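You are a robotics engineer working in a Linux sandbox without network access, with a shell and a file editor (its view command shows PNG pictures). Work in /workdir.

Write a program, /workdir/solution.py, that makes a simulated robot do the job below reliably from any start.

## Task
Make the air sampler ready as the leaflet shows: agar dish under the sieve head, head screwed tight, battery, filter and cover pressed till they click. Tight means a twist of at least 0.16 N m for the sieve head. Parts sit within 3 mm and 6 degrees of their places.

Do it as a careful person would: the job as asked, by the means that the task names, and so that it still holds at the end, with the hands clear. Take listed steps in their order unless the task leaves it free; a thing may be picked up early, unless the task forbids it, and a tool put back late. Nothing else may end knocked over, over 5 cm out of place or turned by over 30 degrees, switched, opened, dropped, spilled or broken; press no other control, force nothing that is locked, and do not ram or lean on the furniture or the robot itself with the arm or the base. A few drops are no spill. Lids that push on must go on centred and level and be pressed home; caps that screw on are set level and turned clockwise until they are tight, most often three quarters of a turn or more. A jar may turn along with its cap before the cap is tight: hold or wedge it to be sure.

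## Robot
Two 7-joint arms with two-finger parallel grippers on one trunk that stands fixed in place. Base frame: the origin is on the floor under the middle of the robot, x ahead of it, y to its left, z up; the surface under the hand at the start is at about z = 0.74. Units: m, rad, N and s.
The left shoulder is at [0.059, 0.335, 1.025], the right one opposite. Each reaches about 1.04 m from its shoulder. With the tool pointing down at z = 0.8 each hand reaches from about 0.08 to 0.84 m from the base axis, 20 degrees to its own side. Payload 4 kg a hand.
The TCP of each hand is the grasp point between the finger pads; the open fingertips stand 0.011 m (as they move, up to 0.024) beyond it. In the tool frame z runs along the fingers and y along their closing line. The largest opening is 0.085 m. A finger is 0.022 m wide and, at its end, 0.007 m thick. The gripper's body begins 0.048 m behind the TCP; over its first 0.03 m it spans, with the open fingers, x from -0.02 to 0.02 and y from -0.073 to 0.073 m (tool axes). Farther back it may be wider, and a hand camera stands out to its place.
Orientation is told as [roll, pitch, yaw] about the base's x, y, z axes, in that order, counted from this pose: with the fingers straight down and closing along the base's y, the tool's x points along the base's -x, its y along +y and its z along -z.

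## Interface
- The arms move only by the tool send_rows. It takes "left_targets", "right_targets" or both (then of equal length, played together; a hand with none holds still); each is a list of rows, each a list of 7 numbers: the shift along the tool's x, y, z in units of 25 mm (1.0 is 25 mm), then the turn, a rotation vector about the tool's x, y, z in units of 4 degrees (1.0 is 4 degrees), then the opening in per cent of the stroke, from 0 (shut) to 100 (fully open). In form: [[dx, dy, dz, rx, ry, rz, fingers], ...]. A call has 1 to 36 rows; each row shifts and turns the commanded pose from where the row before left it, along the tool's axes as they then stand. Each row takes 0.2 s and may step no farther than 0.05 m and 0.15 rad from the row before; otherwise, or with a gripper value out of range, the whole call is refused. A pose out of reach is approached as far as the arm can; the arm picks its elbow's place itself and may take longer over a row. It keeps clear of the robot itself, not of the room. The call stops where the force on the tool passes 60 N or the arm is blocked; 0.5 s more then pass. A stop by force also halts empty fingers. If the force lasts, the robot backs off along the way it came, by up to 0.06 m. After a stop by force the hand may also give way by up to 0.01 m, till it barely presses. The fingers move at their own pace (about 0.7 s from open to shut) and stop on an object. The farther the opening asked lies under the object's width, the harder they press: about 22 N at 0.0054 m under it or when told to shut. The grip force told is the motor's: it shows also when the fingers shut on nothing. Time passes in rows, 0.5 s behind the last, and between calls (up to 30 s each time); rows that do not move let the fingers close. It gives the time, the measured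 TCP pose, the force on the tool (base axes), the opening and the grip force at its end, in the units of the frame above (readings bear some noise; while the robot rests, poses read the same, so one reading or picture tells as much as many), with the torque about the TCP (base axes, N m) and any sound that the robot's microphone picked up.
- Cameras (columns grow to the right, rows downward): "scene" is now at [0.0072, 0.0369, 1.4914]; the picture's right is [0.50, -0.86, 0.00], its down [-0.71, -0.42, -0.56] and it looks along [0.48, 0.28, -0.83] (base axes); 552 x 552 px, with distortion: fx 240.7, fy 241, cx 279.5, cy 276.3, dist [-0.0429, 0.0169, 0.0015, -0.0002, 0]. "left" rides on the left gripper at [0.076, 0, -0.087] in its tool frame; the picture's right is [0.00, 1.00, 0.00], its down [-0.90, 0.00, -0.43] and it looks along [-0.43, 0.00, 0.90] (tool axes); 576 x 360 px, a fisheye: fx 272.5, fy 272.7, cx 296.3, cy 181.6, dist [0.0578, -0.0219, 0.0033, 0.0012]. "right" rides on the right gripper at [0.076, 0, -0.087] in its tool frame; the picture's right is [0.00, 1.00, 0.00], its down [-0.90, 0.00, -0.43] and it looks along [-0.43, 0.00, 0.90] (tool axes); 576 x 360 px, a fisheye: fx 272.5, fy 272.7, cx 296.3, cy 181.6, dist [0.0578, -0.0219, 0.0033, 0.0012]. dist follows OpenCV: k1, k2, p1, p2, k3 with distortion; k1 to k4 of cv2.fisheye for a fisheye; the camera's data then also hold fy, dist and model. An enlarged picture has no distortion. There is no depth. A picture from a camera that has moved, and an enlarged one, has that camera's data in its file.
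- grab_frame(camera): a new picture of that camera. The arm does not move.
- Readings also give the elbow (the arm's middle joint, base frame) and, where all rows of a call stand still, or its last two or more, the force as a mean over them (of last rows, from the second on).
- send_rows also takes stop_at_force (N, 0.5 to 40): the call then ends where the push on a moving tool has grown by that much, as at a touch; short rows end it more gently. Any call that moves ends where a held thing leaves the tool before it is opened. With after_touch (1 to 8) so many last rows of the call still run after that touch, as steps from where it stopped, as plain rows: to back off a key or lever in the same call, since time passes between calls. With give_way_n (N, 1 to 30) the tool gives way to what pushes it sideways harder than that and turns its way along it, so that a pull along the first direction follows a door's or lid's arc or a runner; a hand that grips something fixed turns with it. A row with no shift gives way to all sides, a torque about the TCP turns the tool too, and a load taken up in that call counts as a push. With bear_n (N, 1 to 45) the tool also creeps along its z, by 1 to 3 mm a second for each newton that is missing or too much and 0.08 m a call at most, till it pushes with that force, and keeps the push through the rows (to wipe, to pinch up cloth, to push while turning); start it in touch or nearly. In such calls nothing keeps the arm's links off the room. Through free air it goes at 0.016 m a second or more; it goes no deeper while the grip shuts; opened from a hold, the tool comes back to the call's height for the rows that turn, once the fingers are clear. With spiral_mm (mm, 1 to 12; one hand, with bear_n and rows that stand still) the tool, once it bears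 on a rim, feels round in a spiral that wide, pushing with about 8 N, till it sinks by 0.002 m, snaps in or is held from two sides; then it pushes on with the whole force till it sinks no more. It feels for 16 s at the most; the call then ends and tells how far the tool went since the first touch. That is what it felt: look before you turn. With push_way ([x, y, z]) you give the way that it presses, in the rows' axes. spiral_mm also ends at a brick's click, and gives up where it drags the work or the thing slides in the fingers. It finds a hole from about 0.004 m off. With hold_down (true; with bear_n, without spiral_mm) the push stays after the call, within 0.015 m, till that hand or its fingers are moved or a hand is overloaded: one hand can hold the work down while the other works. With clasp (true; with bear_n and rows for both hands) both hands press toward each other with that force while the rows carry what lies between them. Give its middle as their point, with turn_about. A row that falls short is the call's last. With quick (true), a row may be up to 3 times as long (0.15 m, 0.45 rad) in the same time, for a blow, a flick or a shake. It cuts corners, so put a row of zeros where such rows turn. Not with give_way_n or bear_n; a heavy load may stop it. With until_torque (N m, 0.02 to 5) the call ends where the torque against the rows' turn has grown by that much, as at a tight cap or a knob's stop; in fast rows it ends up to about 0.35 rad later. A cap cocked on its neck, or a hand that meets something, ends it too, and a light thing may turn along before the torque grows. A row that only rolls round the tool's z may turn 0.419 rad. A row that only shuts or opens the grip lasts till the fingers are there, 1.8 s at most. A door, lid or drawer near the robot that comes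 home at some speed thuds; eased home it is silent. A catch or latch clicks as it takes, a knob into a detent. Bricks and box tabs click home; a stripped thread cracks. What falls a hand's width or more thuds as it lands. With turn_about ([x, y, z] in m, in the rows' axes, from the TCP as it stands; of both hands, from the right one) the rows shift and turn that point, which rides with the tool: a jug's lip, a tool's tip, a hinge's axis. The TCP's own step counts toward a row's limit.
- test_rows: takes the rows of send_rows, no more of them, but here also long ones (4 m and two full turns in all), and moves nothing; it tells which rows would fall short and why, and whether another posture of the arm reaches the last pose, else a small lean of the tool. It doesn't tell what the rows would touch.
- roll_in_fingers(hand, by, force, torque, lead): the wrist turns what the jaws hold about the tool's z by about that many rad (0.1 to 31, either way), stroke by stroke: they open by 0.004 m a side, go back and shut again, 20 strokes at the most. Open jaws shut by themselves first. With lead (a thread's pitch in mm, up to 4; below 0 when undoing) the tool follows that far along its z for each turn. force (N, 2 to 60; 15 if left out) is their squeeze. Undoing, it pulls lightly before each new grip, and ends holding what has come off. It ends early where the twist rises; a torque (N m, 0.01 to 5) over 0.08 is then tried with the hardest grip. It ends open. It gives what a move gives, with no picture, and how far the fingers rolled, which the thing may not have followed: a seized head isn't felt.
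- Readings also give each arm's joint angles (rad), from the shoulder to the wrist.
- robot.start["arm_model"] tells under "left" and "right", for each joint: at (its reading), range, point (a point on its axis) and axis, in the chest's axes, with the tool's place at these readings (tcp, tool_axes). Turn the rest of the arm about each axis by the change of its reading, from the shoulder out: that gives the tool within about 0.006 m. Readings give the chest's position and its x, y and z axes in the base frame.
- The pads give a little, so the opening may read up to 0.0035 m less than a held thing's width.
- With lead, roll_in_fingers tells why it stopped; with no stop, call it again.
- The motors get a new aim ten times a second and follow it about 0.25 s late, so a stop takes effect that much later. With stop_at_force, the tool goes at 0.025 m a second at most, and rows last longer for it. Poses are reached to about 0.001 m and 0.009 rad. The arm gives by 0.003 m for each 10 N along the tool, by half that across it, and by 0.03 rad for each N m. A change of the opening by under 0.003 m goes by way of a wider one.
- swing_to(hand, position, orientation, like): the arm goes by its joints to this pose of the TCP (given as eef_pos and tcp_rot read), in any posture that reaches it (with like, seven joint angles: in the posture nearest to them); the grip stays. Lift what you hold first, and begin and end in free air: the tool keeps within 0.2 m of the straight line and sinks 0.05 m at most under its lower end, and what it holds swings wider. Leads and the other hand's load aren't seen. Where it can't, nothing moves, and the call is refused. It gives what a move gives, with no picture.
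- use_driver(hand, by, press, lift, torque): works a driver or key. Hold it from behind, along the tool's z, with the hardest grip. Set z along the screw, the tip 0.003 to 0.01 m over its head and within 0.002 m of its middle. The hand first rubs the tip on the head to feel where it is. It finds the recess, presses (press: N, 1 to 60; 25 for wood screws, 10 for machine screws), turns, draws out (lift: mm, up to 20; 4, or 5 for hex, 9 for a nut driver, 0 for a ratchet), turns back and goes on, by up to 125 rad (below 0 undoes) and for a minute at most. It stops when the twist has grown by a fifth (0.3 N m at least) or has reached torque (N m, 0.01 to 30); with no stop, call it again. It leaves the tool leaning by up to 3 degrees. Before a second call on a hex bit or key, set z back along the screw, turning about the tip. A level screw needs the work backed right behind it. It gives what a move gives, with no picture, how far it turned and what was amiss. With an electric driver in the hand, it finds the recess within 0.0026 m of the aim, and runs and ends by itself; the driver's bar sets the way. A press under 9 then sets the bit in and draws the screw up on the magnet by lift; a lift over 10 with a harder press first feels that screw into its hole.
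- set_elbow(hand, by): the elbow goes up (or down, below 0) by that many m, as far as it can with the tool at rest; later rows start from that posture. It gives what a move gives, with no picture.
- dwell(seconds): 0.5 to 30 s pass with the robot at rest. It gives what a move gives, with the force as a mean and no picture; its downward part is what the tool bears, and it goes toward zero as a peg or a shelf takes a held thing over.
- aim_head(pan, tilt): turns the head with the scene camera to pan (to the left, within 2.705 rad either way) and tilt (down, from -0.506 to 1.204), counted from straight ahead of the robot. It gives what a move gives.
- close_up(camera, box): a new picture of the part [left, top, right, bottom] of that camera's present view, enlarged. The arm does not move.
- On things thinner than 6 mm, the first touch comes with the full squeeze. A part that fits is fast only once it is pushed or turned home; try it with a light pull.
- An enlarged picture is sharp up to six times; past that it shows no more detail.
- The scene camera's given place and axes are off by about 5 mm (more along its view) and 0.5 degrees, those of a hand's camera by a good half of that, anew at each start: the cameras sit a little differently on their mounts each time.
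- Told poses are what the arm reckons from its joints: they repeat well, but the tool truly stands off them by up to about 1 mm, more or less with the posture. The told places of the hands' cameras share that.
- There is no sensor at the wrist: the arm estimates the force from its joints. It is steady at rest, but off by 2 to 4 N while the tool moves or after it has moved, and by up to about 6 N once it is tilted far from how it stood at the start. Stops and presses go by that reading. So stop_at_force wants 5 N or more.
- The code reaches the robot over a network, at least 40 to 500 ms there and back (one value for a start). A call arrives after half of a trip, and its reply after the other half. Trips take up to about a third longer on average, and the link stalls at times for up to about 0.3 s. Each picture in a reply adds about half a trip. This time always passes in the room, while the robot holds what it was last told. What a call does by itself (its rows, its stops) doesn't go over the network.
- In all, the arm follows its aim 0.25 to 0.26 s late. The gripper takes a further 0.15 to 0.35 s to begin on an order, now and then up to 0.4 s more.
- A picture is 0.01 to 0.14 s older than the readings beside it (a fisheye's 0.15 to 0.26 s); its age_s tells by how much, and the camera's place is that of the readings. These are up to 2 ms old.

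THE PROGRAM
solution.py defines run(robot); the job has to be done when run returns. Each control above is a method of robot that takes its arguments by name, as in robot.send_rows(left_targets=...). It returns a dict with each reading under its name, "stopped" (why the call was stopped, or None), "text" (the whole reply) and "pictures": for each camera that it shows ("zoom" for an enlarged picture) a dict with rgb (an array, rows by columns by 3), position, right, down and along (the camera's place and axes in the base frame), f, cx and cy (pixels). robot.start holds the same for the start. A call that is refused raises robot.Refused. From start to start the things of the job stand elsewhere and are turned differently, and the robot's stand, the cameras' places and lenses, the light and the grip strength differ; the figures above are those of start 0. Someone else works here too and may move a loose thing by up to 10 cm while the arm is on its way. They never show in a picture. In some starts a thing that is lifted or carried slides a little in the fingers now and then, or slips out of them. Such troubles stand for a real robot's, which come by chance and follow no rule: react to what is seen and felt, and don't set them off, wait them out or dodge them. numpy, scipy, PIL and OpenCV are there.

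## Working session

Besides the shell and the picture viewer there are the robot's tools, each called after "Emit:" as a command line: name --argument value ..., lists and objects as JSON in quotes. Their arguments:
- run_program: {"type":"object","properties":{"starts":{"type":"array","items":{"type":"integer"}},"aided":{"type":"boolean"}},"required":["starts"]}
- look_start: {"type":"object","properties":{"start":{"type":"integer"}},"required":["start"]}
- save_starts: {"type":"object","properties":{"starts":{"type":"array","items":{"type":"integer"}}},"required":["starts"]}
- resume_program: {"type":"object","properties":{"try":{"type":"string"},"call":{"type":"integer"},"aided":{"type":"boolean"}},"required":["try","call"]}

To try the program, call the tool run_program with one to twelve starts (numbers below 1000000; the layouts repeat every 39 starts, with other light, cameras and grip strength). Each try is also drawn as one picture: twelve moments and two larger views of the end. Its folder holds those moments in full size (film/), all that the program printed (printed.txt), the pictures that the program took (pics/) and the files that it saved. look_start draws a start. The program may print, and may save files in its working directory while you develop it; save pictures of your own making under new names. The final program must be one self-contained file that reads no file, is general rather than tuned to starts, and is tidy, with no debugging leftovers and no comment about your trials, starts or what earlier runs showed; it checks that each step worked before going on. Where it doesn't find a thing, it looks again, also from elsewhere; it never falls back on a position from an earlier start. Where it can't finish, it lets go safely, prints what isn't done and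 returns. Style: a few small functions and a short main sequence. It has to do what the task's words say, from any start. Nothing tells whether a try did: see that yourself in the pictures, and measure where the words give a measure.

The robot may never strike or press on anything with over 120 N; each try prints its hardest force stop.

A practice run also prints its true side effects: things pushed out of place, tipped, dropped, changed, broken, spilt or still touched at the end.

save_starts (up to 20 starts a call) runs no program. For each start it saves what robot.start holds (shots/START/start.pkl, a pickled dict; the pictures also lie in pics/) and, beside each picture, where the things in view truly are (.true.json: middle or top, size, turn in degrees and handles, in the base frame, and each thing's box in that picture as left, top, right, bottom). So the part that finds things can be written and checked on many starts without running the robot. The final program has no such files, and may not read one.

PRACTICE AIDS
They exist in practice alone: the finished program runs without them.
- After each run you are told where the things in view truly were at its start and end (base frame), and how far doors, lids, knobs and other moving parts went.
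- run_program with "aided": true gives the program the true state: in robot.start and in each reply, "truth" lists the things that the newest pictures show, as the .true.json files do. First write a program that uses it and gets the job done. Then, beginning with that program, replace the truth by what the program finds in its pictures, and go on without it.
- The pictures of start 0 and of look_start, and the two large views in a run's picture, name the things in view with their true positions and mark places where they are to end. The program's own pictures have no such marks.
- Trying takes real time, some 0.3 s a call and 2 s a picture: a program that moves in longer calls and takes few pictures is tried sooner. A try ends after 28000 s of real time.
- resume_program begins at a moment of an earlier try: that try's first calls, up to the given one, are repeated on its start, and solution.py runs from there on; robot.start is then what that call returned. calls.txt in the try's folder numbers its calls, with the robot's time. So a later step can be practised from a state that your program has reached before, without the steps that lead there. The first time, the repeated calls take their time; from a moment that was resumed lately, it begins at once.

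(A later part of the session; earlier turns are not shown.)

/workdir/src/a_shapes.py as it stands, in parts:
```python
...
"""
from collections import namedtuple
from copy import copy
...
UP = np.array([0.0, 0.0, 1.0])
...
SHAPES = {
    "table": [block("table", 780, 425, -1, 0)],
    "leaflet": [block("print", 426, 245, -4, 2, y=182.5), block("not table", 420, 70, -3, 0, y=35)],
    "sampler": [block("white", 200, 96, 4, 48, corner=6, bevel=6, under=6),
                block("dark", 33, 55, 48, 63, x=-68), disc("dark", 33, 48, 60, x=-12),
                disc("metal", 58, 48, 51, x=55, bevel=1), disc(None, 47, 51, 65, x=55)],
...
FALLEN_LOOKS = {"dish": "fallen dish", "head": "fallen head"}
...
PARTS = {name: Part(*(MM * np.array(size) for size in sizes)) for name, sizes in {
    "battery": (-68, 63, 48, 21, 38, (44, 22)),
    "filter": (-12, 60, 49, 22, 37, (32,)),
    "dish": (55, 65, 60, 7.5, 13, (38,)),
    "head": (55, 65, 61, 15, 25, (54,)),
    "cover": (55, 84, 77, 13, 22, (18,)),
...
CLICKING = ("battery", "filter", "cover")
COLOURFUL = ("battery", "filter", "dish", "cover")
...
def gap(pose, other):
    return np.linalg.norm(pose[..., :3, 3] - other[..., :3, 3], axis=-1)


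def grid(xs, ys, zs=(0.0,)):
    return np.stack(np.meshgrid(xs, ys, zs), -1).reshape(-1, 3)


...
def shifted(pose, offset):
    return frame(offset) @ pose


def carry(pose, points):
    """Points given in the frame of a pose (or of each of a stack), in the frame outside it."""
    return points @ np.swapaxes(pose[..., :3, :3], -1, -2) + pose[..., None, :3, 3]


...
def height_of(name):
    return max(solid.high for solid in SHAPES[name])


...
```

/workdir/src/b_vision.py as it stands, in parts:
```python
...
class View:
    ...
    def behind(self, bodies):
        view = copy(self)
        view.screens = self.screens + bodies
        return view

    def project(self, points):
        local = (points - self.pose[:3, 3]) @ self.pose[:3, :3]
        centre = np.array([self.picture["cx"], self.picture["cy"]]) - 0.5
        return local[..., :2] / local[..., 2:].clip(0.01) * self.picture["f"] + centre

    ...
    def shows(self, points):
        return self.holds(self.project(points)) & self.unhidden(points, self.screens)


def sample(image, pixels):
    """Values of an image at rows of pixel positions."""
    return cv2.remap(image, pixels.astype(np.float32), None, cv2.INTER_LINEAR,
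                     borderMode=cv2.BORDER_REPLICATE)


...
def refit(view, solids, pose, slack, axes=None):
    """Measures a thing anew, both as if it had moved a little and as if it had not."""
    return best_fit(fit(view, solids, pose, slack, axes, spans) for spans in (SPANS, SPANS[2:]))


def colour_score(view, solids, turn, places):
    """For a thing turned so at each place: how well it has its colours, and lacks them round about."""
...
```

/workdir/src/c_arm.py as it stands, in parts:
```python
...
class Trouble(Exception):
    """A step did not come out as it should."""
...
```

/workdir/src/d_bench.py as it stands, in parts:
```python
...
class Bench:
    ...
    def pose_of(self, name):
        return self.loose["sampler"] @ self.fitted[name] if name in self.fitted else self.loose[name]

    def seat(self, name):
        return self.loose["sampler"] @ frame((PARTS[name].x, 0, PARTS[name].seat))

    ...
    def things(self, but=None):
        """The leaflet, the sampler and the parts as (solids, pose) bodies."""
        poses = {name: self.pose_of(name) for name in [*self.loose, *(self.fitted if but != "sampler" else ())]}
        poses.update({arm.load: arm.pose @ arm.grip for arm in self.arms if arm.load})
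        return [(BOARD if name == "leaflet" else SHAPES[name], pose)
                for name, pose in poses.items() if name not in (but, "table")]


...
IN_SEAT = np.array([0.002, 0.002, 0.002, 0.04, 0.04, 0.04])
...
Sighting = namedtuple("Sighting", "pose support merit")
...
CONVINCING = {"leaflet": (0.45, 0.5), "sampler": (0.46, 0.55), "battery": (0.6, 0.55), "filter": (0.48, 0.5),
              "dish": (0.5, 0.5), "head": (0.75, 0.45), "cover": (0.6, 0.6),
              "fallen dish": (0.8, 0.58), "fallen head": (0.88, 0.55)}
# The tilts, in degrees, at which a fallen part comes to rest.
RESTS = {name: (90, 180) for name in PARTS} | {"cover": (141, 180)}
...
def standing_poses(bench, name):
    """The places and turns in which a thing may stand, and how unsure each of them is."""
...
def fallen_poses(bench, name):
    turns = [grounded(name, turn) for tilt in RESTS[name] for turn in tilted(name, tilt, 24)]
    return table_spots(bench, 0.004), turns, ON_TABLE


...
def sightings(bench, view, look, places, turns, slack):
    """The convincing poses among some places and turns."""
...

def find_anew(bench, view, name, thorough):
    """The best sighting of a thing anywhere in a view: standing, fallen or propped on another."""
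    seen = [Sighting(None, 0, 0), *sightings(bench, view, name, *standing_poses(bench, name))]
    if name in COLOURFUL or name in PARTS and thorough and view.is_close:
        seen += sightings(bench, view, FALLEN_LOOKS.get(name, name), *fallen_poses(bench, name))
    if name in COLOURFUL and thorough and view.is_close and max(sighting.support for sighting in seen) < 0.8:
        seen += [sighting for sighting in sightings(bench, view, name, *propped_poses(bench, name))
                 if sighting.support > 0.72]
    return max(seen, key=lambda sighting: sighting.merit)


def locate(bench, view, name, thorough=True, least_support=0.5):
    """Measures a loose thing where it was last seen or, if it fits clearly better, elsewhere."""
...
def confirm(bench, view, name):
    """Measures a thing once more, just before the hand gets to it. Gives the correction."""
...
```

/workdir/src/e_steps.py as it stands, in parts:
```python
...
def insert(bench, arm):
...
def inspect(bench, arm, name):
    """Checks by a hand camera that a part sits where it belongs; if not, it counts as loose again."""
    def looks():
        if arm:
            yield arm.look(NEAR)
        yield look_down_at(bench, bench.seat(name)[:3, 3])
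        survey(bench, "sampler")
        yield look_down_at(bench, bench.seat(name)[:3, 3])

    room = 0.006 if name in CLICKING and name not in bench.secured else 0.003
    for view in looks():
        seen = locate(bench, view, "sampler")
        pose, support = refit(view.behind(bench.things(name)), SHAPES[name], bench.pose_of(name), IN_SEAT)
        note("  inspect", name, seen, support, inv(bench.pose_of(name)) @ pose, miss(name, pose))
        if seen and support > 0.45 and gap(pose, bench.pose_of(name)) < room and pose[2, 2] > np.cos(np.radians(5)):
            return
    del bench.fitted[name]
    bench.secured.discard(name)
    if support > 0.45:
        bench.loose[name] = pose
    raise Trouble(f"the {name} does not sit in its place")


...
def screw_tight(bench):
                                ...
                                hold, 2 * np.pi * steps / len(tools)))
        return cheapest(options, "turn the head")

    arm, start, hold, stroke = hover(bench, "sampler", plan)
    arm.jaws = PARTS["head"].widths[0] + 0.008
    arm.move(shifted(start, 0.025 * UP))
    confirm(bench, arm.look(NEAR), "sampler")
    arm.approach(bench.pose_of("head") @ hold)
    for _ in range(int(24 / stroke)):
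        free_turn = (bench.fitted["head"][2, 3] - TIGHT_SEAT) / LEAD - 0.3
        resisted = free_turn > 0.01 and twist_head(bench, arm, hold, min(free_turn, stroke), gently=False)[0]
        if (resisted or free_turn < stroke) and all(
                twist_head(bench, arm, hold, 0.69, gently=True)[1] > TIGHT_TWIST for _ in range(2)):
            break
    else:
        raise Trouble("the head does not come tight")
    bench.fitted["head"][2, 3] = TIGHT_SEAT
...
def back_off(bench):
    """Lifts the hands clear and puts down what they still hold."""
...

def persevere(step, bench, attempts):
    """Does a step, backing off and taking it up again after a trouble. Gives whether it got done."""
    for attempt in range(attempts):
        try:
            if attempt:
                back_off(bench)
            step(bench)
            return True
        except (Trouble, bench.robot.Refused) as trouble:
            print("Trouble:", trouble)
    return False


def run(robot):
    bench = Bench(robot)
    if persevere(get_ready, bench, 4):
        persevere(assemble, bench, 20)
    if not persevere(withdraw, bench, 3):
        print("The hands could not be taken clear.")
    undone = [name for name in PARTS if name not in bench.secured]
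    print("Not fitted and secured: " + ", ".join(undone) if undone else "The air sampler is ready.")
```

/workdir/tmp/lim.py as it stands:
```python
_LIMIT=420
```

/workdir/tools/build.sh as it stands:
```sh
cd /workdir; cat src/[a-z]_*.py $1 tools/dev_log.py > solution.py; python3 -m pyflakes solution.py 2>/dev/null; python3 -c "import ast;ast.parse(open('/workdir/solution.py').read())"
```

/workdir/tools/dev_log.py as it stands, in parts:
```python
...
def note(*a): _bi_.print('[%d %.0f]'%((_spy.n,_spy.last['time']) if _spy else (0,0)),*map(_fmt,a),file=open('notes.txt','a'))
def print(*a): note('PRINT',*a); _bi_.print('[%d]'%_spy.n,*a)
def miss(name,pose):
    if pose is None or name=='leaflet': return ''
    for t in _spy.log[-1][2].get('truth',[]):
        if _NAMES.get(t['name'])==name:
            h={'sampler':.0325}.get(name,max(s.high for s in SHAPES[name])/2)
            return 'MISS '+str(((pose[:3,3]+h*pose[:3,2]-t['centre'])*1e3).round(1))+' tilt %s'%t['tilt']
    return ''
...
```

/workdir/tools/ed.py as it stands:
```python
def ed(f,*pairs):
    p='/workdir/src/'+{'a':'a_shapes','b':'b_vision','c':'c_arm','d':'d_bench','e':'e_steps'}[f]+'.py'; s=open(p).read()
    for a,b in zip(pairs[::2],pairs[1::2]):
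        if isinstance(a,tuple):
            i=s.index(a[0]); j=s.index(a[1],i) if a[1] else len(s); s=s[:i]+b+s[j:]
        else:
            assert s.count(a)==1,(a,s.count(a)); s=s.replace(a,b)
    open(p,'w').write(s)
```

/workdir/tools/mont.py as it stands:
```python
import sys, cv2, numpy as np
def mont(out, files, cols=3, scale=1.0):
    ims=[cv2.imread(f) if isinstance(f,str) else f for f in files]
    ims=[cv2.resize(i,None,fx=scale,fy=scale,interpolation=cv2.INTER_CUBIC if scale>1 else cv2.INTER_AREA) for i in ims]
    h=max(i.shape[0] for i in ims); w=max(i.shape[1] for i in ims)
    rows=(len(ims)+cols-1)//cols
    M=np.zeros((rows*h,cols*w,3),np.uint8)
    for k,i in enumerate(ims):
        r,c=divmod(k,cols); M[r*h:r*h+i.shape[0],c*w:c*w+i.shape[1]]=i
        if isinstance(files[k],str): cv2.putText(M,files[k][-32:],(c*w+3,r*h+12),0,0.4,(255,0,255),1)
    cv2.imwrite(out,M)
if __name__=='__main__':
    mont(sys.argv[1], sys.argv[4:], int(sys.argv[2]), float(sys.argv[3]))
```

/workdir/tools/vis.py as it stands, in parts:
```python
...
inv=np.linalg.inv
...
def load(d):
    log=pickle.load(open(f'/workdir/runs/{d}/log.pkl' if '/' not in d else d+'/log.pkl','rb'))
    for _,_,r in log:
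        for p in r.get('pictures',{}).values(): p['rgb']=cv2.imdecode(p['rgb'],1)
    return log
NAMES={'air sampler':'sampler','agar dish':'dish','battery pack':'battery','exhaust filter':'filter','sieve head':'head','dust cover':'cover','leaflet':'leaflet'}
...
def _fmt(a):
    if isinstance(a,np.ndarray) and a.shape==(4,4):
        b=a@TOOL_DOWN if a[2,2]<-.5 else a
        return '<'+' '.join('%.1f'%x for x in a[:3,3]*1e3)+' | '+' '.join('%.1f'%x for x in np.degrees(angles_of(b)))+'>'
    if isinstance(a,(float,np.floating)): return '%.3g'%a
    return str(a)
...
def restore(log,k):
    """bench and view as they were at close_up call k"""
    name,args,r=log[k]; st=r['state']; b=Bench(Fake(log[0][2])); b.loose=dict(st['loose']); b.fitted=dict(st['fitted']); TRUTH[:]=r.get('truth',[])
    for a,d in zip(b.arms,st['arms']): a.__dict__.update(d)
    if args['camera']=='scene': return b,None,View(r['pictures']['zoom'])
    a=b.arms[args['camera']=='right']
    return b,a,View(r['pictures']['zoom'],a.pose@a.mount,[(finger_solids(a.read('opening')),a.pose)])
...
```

View /workdir/tmp/o.png

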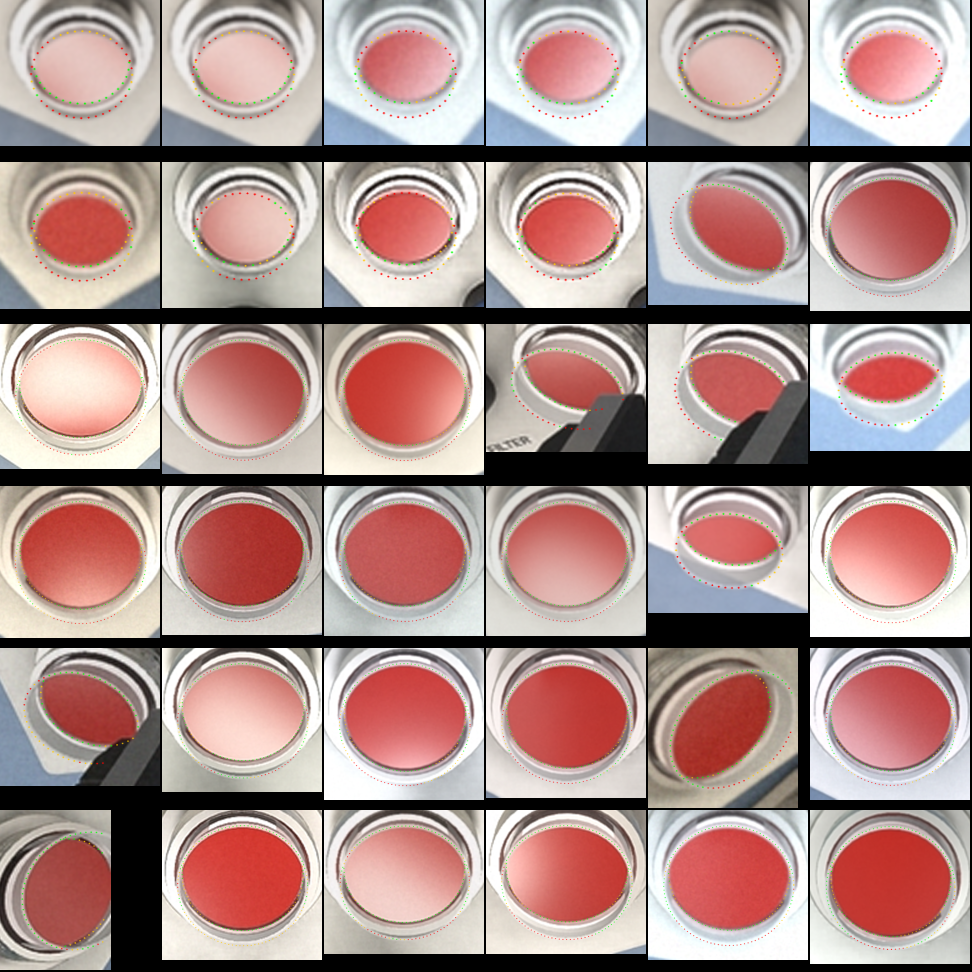

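```bash
cd /workdir && cat > tools/t_seat.py <<'E'
import sys; sys.path.insert(0,'tools')
from vis import *
import glob,os
from multiprocessing import Pool
def one(d):
    log=load(d); out=[]
    for k,(name,args,r) in enumerate(log):
        if name!='close_up' or 'state' not in r or args['camera']=='scene': continue
        b,a,v=restore(log,k)
        if 'sampler' not in b.loose or a.load: continue
        near=args['box'][2]-args['box'][0]<300
        if not locate(b,v,'sampler',False): continue
        T={NAMES.get(t['name']):t for t in r.get('truth',[])}
        order=list(PARTS); nxt=next((n for n in order if n not in b.fitted),None); last=next((n for n in order[::-1] if n in b.fitted),None)
        for n in (nxt,last):
            if n is None: continue
            pose=b.pose_of(n) if n in b.fitted else b.seat(n)
            vv=v.behind(b.things(n)); top=pose[:3,3]+height_of(n)*UP
            if not vv.shows(top+grid([-.012,.012],[-.012,.012])).all() or np.linalg.norm((a.pose-pose)[:2,3])>.1: continue
            there=n in T and np.linalg.norm(T[n]['centre']-(pose[:3,3]+height_of(n)/2*UP))<.012
            p,su=refit(vv,SHAPES[n],pose,IN_SEAT)
            turn=p.copy(); turn[:3,3]=0
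            sc=colour_score(vv,SHAPES[n],turn,p[None,:3,3])[0]
            px=v.project(carry(p,grid([-.008,0,.008],[-.008,0,.008],[.006])))[None]
            pk=np.maximum(sample(v.maps['red'],px),sample(v.maps['pink'],px)).mean()
            out.append((d,k,n,near,there,su,gap(p,pose)*1e3,np.degrees(np.arccos(p[2,2])),sc,pk))
    return out
runs=[os.path.basename(x) for p in sys.argv[1:] for x in sorted(glob.glob(f'runs/{p}*'))]
with Pool(2) as P: rows=sum(P.map(one,runs),[])
pickle.dump(rows,open('tmp/seat.pkl','wb'))
for n in PARTS:
  for near in (False,True):
    for there in (False,True):
      A=np.array([r[5:] for r in rows if r[2:5]==(n,near,there)])
      if len(A): print(n,'near' if near else 'wide','there' if there else 'empty',len(A),*[np.percentile(A[:,j],[0,5,50,95,100]) for j in (0,1,3,4)])
E
time python3 tools/t_seat.py 021 024 025 2>&1 | tail -30
```

```text
  local sampler 0.99 <678.5 242.6 740.6 | 25.7 0.2 -0.1> MISS [-0.4 -1.3  1.1] tilt 0
  local sampler 0.333 <679.1 241.3 740.6 | 25.8 0.2 -0.1> MISS [ 0.2 -2.7  1.1] tilt 0
  local sampler 0.904 <678.5 242.5 740.7 | 25.7 0.0 -0.1> MISS [-0.5 -1.4  1.2] tilt 0
  local sampler 0.835 <679.1 242.7 740.9 | 25.5 0.0 -0.1> MISS [ 0.1 -1.2  1.4] tilt 0
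  local sampler 0.992 <678.1 243.4 740.9 | 25.8 0.1 -0.1> MISS [-0.9 -0.6  1.4] tilt 0
  local sampler 0.871 <679.0 242.9 740.6 | 25.6 -0.1 -0.1> MISS [-0.  -1.1  1.1] tilt 0
  local sampler 0.866 <678.4 242.6 740.8 | 25.7 -0.1 0.1> MISS [-0.7 -1.4  1.3] tilt 0
  local sampler 0.701 <678.6 243.1 740.6 | 25.7 -0.1 0.1> MISS [-0.4 -1.   1.1] tilt 0
  local sampler 0.89 <678.6 242.8 740.7 | 25.6 -0.1 0.1> MISS [-0.4 -1.3  1.2] tilt 0
  local sampler 0.688 <679.0 243.1 740.7 | 25.7 -0.1 0.2> MISS [ 0.  -1.   1.2] tilt 0
  local sampler 0.82 <678.9 243.2 740.7 | 25.7 -0.2 0.1> MISS [-0.2 -0.9  1.2] tilt 0
  local sampler 0.884 <679.0 243.0 740.9 | 25.6 -0.2 -0.0> MISS [-0.1 -1.   1.4] tilt 0
battery wide empty 21 [0.11 0.14 0.33 0.45 0.47] [0.1  0.13 0.45 0.85 0.85] [0.02 0.02 0.04 0.06 0.06] [0.   0.   0.02 0.12 0.12]
battery wide there 37 [0.9  0.91 0.95 0.97 0.98] [0.08 0.1  0.24 0.5  1.93] [0.91 0.92 0.93 0.96 0.96] [0.   0.   0.   0.01 0.01]
battery near there 33 [0.74 0.94 0.98 0.99 1.  ] [0.18 0.22 0.48 1.33 4.12] [0.89 0.9  0.94 0.97 1.  ] [0. 0. 0. 0. 0.]
filter wide empty 20 [0.29 0.33 0.45 0.49 0.5 ] [0.21 0.22 0.33 0.41 0.72] [0.03 0.03 0.04 0.11 0.11] [0. 0. 0. 0. 0.]
filter wide there 26 [0.64 0.66 0.85 0.9  0.91] [0.08 0.14 0.61 0.94 1.27] [0.28 0.3  0.33 0.56 0.78] [0.   0.12 0.23 0.27 0.28]
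filter near empty 21 [0.05 0.12 0.31 0.35 0.43] [0.04 0.22 0.61 1.83 2.23] [0.   0.   0.11 0.2  0.22] [0.   0.   0.   0.01 0.02]
filter near there 28 [0.82 0.84 0.89 0.99 1.  ] [0.67 0.73 1.38 2.05 2.7 ] [0.32 0.55 0.89 0.97 0.99] [0.   0.   0.   0.12 0.16]
dish wide empty 1 [0.38 0.38 0.38 0.38 0.38] [0.13 0.13 0.13 0.13 0.13] [0. 0. 0. 0. 0.] [0. 0. 0. 0. 0.]
dish wide there 34 [0.4  0.4  0.84 0.88 0.89] [0.33 0.36 0.51 0.72 0.8 ] [0.24 0.24 0.98 0.98 1.  ] [0.98 0.98 0.99 1.   1.  ]
dish near empty 16 [0.27 0.28 0.39 0.58 0.59] [0.24 0.26 0.74 1.83 1.85] [0. 0. 0. 0. 0.] [0.   0.   0.   0.19 0.44]
dish near there 29 [0.66 0.67 0.77 0.93 0.96] [0.13 0.16 0.36 0.76 0.95] [0.43 0.53 0.99 1.   1.  ] [0.82 0.95 1.   1.   1.  ]
head wide empty 9 [0.26 0.27 0.3  0.32 0.32] [0.09 0.19 0.53 0.73 0.76] [0.18 0.18 0.2  0.4  0.4 ] [1. 1. 1. 1. 1.]
head wide there 31 [0.73 0.76 0.8  0.83 0.84] [0.28 0.37 0.56 0.94 1.06] [0.3  0.41 0.51 0.64 0.65] [0.   0.   0.02 0.24 0.26]
head near empty 29 [0.16 0.16 0.18 0.24 0.27] [0.11 0.15 0.45 1.41 1.47] [-0.02  0.02  0.14  0.26  0.41] [0.81 0.96 1.   1.   1.  ]
head near there 85 [0.61 0.68 0.77 0.8  0.8 ] [0.12 0.34 0.66 1.39 2.14] [0.3  0.37 0.54 0.66 0.68] [0.   0.   0.02 0.25 0.33]
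cover wide empty 31 [0.1  0.18 0.4  0.48 0.49] [0.07 0.21 0.62 0.8  0.95] [0. 0. 0. 0. 0.] [0.   0.   0.03 0.19 0.28]
cover near empty 85 [0.06 0.07 0.18 0.36 0.48] [0.05 0.1  0.59 0.99 1.14] [-0.06  0.    0.    0.    0.  ] [0.   0.   0.03 0.28 0.36]
cover near there 28 [0.8  0.82 0.95 0.99 1.  ] [0.33 0.72 0.98 1.42 1.75] [0.93 0.95 0.99 1.   1.  ] [0. 0. 0. 0. 0.]
real	7m10.194s
user	12m54.234s
sys	0m2.326s
```

```bash
cd /workdir && cat tools/t_slips.py; python3 tools/t_slips.py 2>&1 | tail -40 | cut -c1-200
```

```text
import sys,pickle,glob,re,numpy as np
for f in sorted(glob.glob('runs/*/notes.txt')):
    if f[5:8]<sys.argv[1]: continue
    L=open(f).read().splitlines(); log=None
    for i,l in enumerate(L):
        if '..' in l and 'held thing left' in l:
            log=log or pickle.load(open(f.replace('notes.txt','log.pkl'),'rb')); k=int(re.match(r'\[(\d+)',l)[1])
            p=[x for x in L[:i] if 'plan take' in x][-1]; g=[x for x in L[:i] if 'gripped' in x][-1]; name=p.split()[5]
            rows=[v for a,v in log[k][1].items() if 'targets' in a][0]; side=p.split()[7]
            T=lambda k:next(([*t['centre'],t['tilt']] for t in log[k][2].get('truth',[]) if name in t['name']),None)
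            print(f[5:-10],k,name,side,p.split('|')[1],'grip',g.split()[0],*g.split()[3:],re.search(r'row \d+',l)[0],'of',len(rows),'z %.3f'%log[k][2][side+'_eef_pos'][2],'op',log[k][2][side+'_opening'],T(k-1),T(k+2))
Traceback (most recent call last):
  File "/workdir/tools/t_slips.py", line 3, in <module>
    if f[5:8]<sys.argv[1]: continue
              ~~~~~~~~^^^
IndexError: list index out of range
```

```bash
cd /workdir && python3 tools/t_slips.py 010 2>&1 | tail -50 | cut -c1-230; grep -l "PRINT The air\|PRINT Not fitted" runs/*/notes.txt | wc -l
```

```text
011_start1 22 battery left  170.8 0.0 -0.0> 0.044 grip [21 0.0439 30.4 row 5 of 5 z 0.907 op 0.0364 [0.391, 0.601, 0.766, 0] [0.364, 0.648, 0.751, 90]
012_start11 156 cover left  168.9 -0.0 -0.0> 0.018 grip [154 0.0178 21.2 row 7 of 10 z 0.905 op 0.01 [0.267, 0.079, 0.882, 0] [0.285, 0.118, 0.753, 0]
012_start5 74 head left  130.1 0.0 -0.0> 0.054 grip [73 0.0543 31.9 row 6 of 6 z 0.904 op 0.0455 [0.518, 0.234, 0.756, 0] [0.49, 0.219, 0.756, 0]
012_start7 26 battery left  133.1 15.0 0.0> 0.044 grip [25 0.0441 26.6 row 5 of 5 z 0.905 op 0.0365 [0.703, 0.068, 0.765, 0] [0.702, 0.067, 0.765, 0]
015_start7 28 battery left  133.2 15.0 -0.0> 0.044 grip [27 0.0441 26.8 row 5 of 5 z 0.905 op 0.0357 [0.702, 0.067, 0.765, 0] [0.699, 0.068, 0.765, 0]
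015_start7 38 battery left  135.0 15.0 0.0> 0.044 grip [37 0.0441 26.7 row 5 of 5 z 0.906 op 0.0357 [0.699, 0.068, 0.765, 0] [0.704, 0.058, 0.765, 0]
017_start16 78 head right  -89.9 -45.1 -0.0> 0.0546 grip [77 0.0548 30.9 row 6 of 6 z 0.899 op 0.0459 [0.492, -0.224, 0.756, 180] [0.478, -0.226, 0.756, 180]
019_start17 25 battery left  -150.7 0.0 0.0> 0.044 grip [24 0.0441 31.3 row 5 of 5 z 0.906 op 0.0365 [0.664, 0.24, 0.765, 0] [0.664, 0.24, 0.765, 0]
019_start17 35 battery left  -151.1 0.0 0.0> 0.044 grip [34 0.0441 31.2 row 5 of 5 z 0.906 op 0.0361 [0.664, 0.239, 0.765, 0] [0.664, 0.24, 0.765, 0]
019_start17 45 battery left  -153.3 0.0 0.0> 0.044 grip [44 0.0441 30.9 row 5 of 5 z 0.905 op 0.0365 [0.664, 0.239, 0.765, 0] [0.76, 0.251, 0.751, 90]
019_start17 68 battery left  30.0 0.1 -0.0> 0.044 grip [67 0.0441 31.4 row 5 of 5 z 0.905 op 0.0365 [0.447, -0.058, 0.765, 0] [0.532, -0.104, 0.751, 90]
020_start17 42 filter left  -120.1 8.0 -0.0> 0.032 grip [41 0.0312 31.1 row 5 of 5 z 0.906 op 0.0239 [0.461, 0.035, 0.765, 0] [0.462, 0.036, 0.764, 0]
020_start17 111 head left  44.6 -45.1 0.4> 0.054 grip [110 0.0547 30.9 row 6 of 6 z 0.900 op 0.049 [0.516, -0.036, 0.767, 90] [0.527, -0.029, 0.756, 0]
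021_start17 27 battery left  -151.1 0.0 0.0> 0.044 grip [25 0.0441 31.1 row 7 of 8 z 0.905 op 0.0365 [0.663, 0.238, 0.888, 0] [0.644, 0.167, 0.751, 90]
021_start17 38 battery left  -94.8 -10.0 0.0> 0.044 grip [36 0.0441 31.7 row 7 of 15 z 0.905 op 0.0365 [0.645, 0.168, 0.889, 90] [0.638, 0.166, 0.751, 90]
021_start17 64 battery left  150.3 14.8 0.2> 0.022 grip [62 0.022 31.4 row 7 of 7 z 0.906 op 0.0144 [0.563, -0.061, 0.882, 0] [0.684, 0.013, 0.765, 0]
021_start17 247 cover left  174.0 14.9 -0.0> 0.018 grip [245 0.0175 21.6 row 12 of 13 z 0.905 op 0.0099 [0.451, -0.004, 0.874, 0] [0.602, 0.209, 0.753, 0]
021_start18 45 filter left  160.1 -0.0 -0.0> 0.032 grip [43 0.0315 17.1 row 10 of 10 z 0.903 op 0.0271 [0.469, 0.57, 0.885, 0] [0.472, 0.506, 0.756, 90]
021_start18 64 filter left  94.9 36.0 0.0> 0.0319 grip [63 0.0313 17.0 row 6 of 6 z 0.905 op 0.0244 [0.472, 0.506, 0.756, 90] [0.467, 0.601, 0.764, 180]
021_start18 87 filter left  112.1 -35.4 -12.3> 0.0319 grip [86 0.0315 21.1 row 6 of 6 z 0.905 op 0.0244 [0.531, 0.584, 0.756, 90] [0.54, 0.535, 0.764, 180]
021_start18 227 cover left  -146.2 -0.0 -0.0> 0.018 grip [225 0.0177 14.1 row 9 of 9 z 0.904 op 0.0099 [0.368, 0.016, 0.881, 0] [0.439, 0.102, 0.753, 0]
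021_start19 27 battery left  96.2 22.0 -0.0> 0.044 grip [25 0.044 20.5 row 9 of 10 z 0.905 op 0.0364 [0.57, 0.01, 0.886, 0] [0.598, -0.019, 0.751, 90]
021_start19 176 cover left  -160.1 -0.0 -0.0> 0.018 grip [174 0.018 14.6 row 11 of 17 z 0.904 op 0.0096 [0.336, -0.033, 0.878, 0] [0.469, 0.013, 0.753, 0]
021_start40 46 filter left  110.4 -0.0 -0.0> 0.032 grip [44 0.0317 35.0 row 2 of 8 z 0.905 op 0.0271 [0.565, 0.644, 0.775, 164] [0.549, 0.644, 0.764, 180]
021_start40 56 filter left  -69.9 -45.0 0.0> 0.0319 grip [55 0.0317 34.4 row 6 of 6 z 0.906 op 0.024 [0.549, 0.644, 0.765, 180] [0.47, 0.84, 0.756, 90]
024_start48 26 battery left  -142.6 22.0 0.0> 0.022 grip [25 0.022 27.3 row 5 of 5 z 0.905 op 0.014 [0.805, 0.356, 0.765, 0] [0.793, 0.398, 0.751, 90]
025_start48 26 battery left  -142.7 22.0 0.0> 0.022 0.038 grip [25 0.022 27.6 row 5 of 5 z 0.905 op 0.0144 [0.805, 0.355, 0.765, 0] [0.805, 0.354, 0.765, 0]
025_start57 78 head left  159.8 -0.0 0.0> 0.054 0.07 grip [77 0.0544 42.8 row 6 of 6 z 0.905 op 0.0464 [0.486, 0.117, 0.756, 0] [0.48, 0.153, 0.756, 0]
025_start58 153 cover left  -159.8 0.0 0.0> 0.018 0.034 grip [151 0.018 30.5 row 8 of 17 z 0.905 op 0.0092 [0.337, -0.033, 0.88, 0] [0.38, -0.022, 0.753, 0]
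025_start84 62 filter left  170.1 15.0 0.0> 0.032 0.048 grip [61 0.0311 26.2 row 5 of 5 z 0.905 op 0.0245 [0.631, 0.125, 0.765, 0] [0.534, 0.4, 0.016, 90]
53
```

```bash
cd /workdir && python3 - <<'E'
import sys; sys.path.insert(0,'tools')
from ed import ed
ed('d','''              "fallen dish": (0.8, 0.58), "fallen head": (0.88, 0.55)}
''','''              "fallen dish": (0.8, 0.58), "fallen head": (0.88, 0.55),
              "seated dish": (0.08, 0.33), "seated part": (0.18, 0.55)}
''',
'''def find_anew(bench, view, name, thorough):
    """The best sighting of a thing anywhere in a view: standing, fallen or propped on another."""
    seen = [Sighting(None, 0, 0), *sightings(bench, view, name, *standing_poses(bench, name))]
    if name in COLOURFUL or name in PARTS and thorough and view.is_close:
        seen += sightings(bench, view, FALLEN_LOOKS.get(name, name), *fallen_poses(bench, name))
    if name in COLOURFUL and thorough and view.is_close and max(sighting.support for sighting in seen) < 0.8:
''','''def seat_sightings(bench, view, name, seat):
    """The pose of a part in its seat, if it shows there."""
    least_score, least_support = CONVINCING["seated dish" if name == "dish" else "seated part"]
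    pose, support = refit(view, SHAPES[name], seat, IN_SEAT)
    score = colour_score(view, SHAPES[name], shifted(pose, -pose[:3, 3]), pose[None, :3, 3]) if support else 0
    note("  seat", name, score, support, inv(seat) @ pose, miss(name, pose))
    if score > least_score and support > least_support and view.shows(pose[:3, 3] + height_of(name) * UP):
        yield Sighting(pose, support, score + support)


def find_anew(bench, view, name, thorough):
    """The best sighting of a thing anywhere in a view: standing, fallen, in its seat or propped."""
    thorough = thorough and name in PARTS and view.is_close
    seen = [Sighting(None, 0, 0), *sightings(bench, view, name, *standing_poses(bench, name))]
    if name in COLOURFUL or thorough:
        seen += sightings(bench, view, FALLEN_LOOKS.get(name, name), *fallen_poses(bench, name))
    if thorough:
        seen += seat_sightings(bench, view, name, bench.seat(name))
    if name in COLOURFUL and thorough and max(sighting.support for sighting in seen) < 0.8:
''')
ed('e',('''    room = 0.006 if name in CLICKING''','''    raise Trouble(f"the {name} does not sit'''),
'''    room = 0.006 if name in CLICKING and name not in bench.secured else 0.003
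    for view in looks():
        if locate(bench, view, "sampler"):
            place = bench.pose_of(name)
            for pose, *_ in seat_sightings(bench, view.behind(bench.things(name)), name, place):
                if gap(pose, place) < room and pose[2, 2] > np.cos(np.radians(5)):
                    return
    del bench.fitted[name]
    bench.secured.discard(name)
''',
'for _ in range(int(24 / stroke)):','for _ in range(int(20 / stroke) + 10):',
('def persevere(','def run(robot)'),'''def persevere(step, bench, attempts):
    """Does a step, backing off and taking it up again after a trouble. Gives whether it got done."""
    troubles = Counter()
    while troubles.total() < attempts and max(troubles.values(), default=0) < 6:
        try:
            if troubles:
                back_off(bench)
            step(bench)
            return True
        except (Trouble, bench.robot.Refused) as trouble:
            print("Trouble:", trouble)
            troubles[str(trouble)] += 1
    return False


''')
ed('a','from collections import namedtuple','from collections import Counter, namedtuple')
E
python3 --version; grep -h "inspect filter" runs/02[45]*/notes.txt | cut -c1-120 | sort -k7 | tail -30
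```

```text
Python 3.13.15
[55 106]   inspect filter True 1 <-0.1 -0.1 -0.7 | 0.0 -0.0 -0.2> MISS [-0.7 -0.9 -0.9] tilt 0
[55 106]   inspect filter True 0.8761 <-0.6 0.0 -0.7 | 0.0 0.2 -0.0> MISS [-0.6 -0.2 -0.9] tilt 0
[66 149]   inspect filter True 0.9223 <-0.8 -0.4 -0.4 | 0.0 0.2 -0.2> MISS [-0.  -0.1 -0.4] tilt 0
[61 133]   inspect filter True 0.8927 <-0.9 -0.8 -1.4 | 0.0 -0.3 -0.8> MISS [-0.6  0.6 -1.3] tilt 0
[54 103]   inspect filter True 0.8506 <-1.0 -0.1 -1.1 | -0.0 0.7 -0.2> MISS [-1.1  0.  -1.1] tilt 0
[55 98]   inspect filter True 0.8773 <-1.0 -0.9 -1.0 | 0.1 0.8 -1.0> MISS [-0.2 -1.1 -1.1] tilt 0
[59 129]   inspect filter True 0.8989 <-1.2 -1.0 -0.9 | 0.0 1.1 -1.0> MISS [-1.   0.7 -0.9] tilt 0
[56 115]   inspect filter True 0.9181 <-1.3 0.7 -1.2 | 0.0 1.2 0.8> MISS [-0.4  0.8 -1.2] tilt 0
[65 145]   inspect filter True 0.8777 <-1.5 0.6 -0.7 | 0.0 1.4 0.6> MISS [-0.7  0.3 -0.7] tilt 0
[69 147]   inspect filter True 0.9641 <-1.6 -0.1 -0.5 | 0.1 0.5 0.0> MISS [ 0.4 -0.2 -0.5] tilt 0
[54 97]   inspect filter True 0.8412 <-1.6 -0.1 -1.0 | 0.0 1.4 -0.2> MISS [-0.4  0.8 -1.3] tilt 0
[86 192]   inspect filter True 0.887 <0.1 -0.8 -1.0 | 0.0 -0.0 -0.7> MISS [ 0.6  1.1 -1. ] tilt 0
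[59 124]   inspect filter True 0.8935 <0.1 0.8 -1.9 | 0.0 0.0 0.7> MISS [-0.4  0.3 -2.6] tilt 0
[54 119]   inspect filter True 0.8406 <0.2 -0.1 -0.6 | 0.0 -0.4 0.0> MISS [ 0.9  0.4 -0.3] tilt 0
[55 110]   inspect filter True 0.8683 <0.2 -0.2 -0.7 | -0.0 -0.4 -0.3> MISS [ 0.  -0.5 -0.5] tilt 0
[65 112]   inspect filter True 0.8895 <0.3 0.7 -1.1 | 0.0 -0.8 0.8> MISS [-0.6  0.2 -0.8] tilt 0
[56 124]   inspect filter True 0.8721 <0.5 0.0 -1.1 | -0.0 -0.3 0.0> MISS [ 0.4 -0.5 -1.3] tilt 0
[59 119]   inspect filter True 0.8922 <0.5 0.8 -0.9 | -0.0 -0.2 1.0> MISS [-0.6  1.  -1.4] tilt 0
[55 114]   inspect filter True 1 <0.6 -0.1 -0.4 | 0.0 -1.0 -0.0> MISS [-0.1 -0.5 -0.1] tilt 0
[63 131]   inspect filter True 0.8207 <0.6 0.1 -1.0 | -0.0 0.2 0.0> MISS [ 0.5  0.4 -0.5] tilt 0
```

```bash
cd /workdir && python3 - <<'E'
import sys; sys.path.insert(0,'tools')
from ed import ed
ed('d','''    score = colour_score(view, SHAPES[name], shifted(pose, -pose[:3, 3]), pose[None, :3, 3]) if support else 0
    note("  seat", name, score, support, inv(seat) @ pose, miss(name, pose))
    if score > least_score and support > least_support and view.shows(pose[:3, 3] + height_of(name) * UP):
        yield Sighting(pose, support, score + support)
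''','''    note("  seat", name, support, inv(seat) @ pose, miss(name, pose))
    if support > least_support and view.shows(pose[:3, 3] + height_of(name) * UP):
        score = colour_score(view, SHAPES[name], shifted(pose, -pose[:3, 3]), pose[None, :3, 3])[0]
        note("  seat score", name, score)
        if score > least_score:
            yield Sighting(pose, support, score + support)
''')
E
cat > /tmp/t.py <<'E'
import sys; sys.path.insert(0,'/workdir/tools')
from vis import *
log=load('025_start54')
for k in (81,91,94,97):
    b,a,v=restore(log,k); locate(b,v,'sampler'); b.fitted.pop('dish',None)
    print(k,locate(b,v,'dish'),_fmt(b.loose.get('dish')) if False else b.loose.get('dish')[:3,3])
b,a,v=restore(log,85); print(confirm(b,v,'head')[:3,3])
E
python3 /tmp/t.py && sh tools/build.sh tmp/lim.py
```

```text
  local sampler 0.738 <512.4 -146.8 740.2 | 152.1 -0.1 0.1> MISS [-0.5 -0.8  0.7] tilt 0
  seat dish 0.677 <0.0 0.4 0.0 | 0.0 0.1 -0.2> MISS [-0.2 -0.3  0.8] tilt 0
  seat score dish 0.854
81 True [ 0.46 -0.12  0.8 ]
  local sampler 0.876 <512.2 -146.9 740.2 | 152.1 -0.0 0.1> MISS [-0.7 -0.8  0.7] tilt 0
  seat dish 0.4 <-0.7 0.0 -0.4 | 0.0 -0.1 0.1> MISS [ 0.3 -0.3  0.4] tilt 0
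  seat score dish 0.235
91 True [ 0.46 -0.12  0.8 ]
  local sampler 0.878 <513.5 -146.5 740.4 | 152.0 0.1 0.0> MISS [ 0.4 -0.4  0.9] tilt 0
  seat dish 0.4 <-0.5 0.0 -0.2 | 0.0 -0.1 0.1> MISS [1.2 0.2 0.6] tilt 0
  seat score dish 0.239
94 True [ 0.47 -0.12  0.8 ]
  local sampler 0.932 <513.5 -146.4 740.5 | 152.1 0.1 0.0> MISS [ 0.5 -0.4  1. ] tilt 0
  seat dish 0.4 <-0.5 0.0 -0.2 | 0.0 -0.1 0.1> MISS [1.2 0.2 0.7] tilt 0
  seat score dish 0.241
97 True [ 0.47 -0.12  0.8 ]
  local head 0.723 <572.2 -5.5 740.1 | -6.1 0.0 0.1> MISS [0.2 0.5 0.3] tilt 0
  sighting head 0.989 0.72 <572.2 -5.5 740.2 | 5.8 -0.0 0.0> MISS [0.2 0.5 0.3] tilt 0
  sighting fallen head 0.957 0.63 <573.3 -5.5 772.2 | 3.5 0.0 0.0> MISS [1.3 0.5 0.1] tilt 0
  seat head 0 <0.0 -0.0 -0.0 | -0.0 0.0 -0.0> MISS [-106.2 -113.9   61.4] tilt 0
[0.   0.06 0.  ]
```

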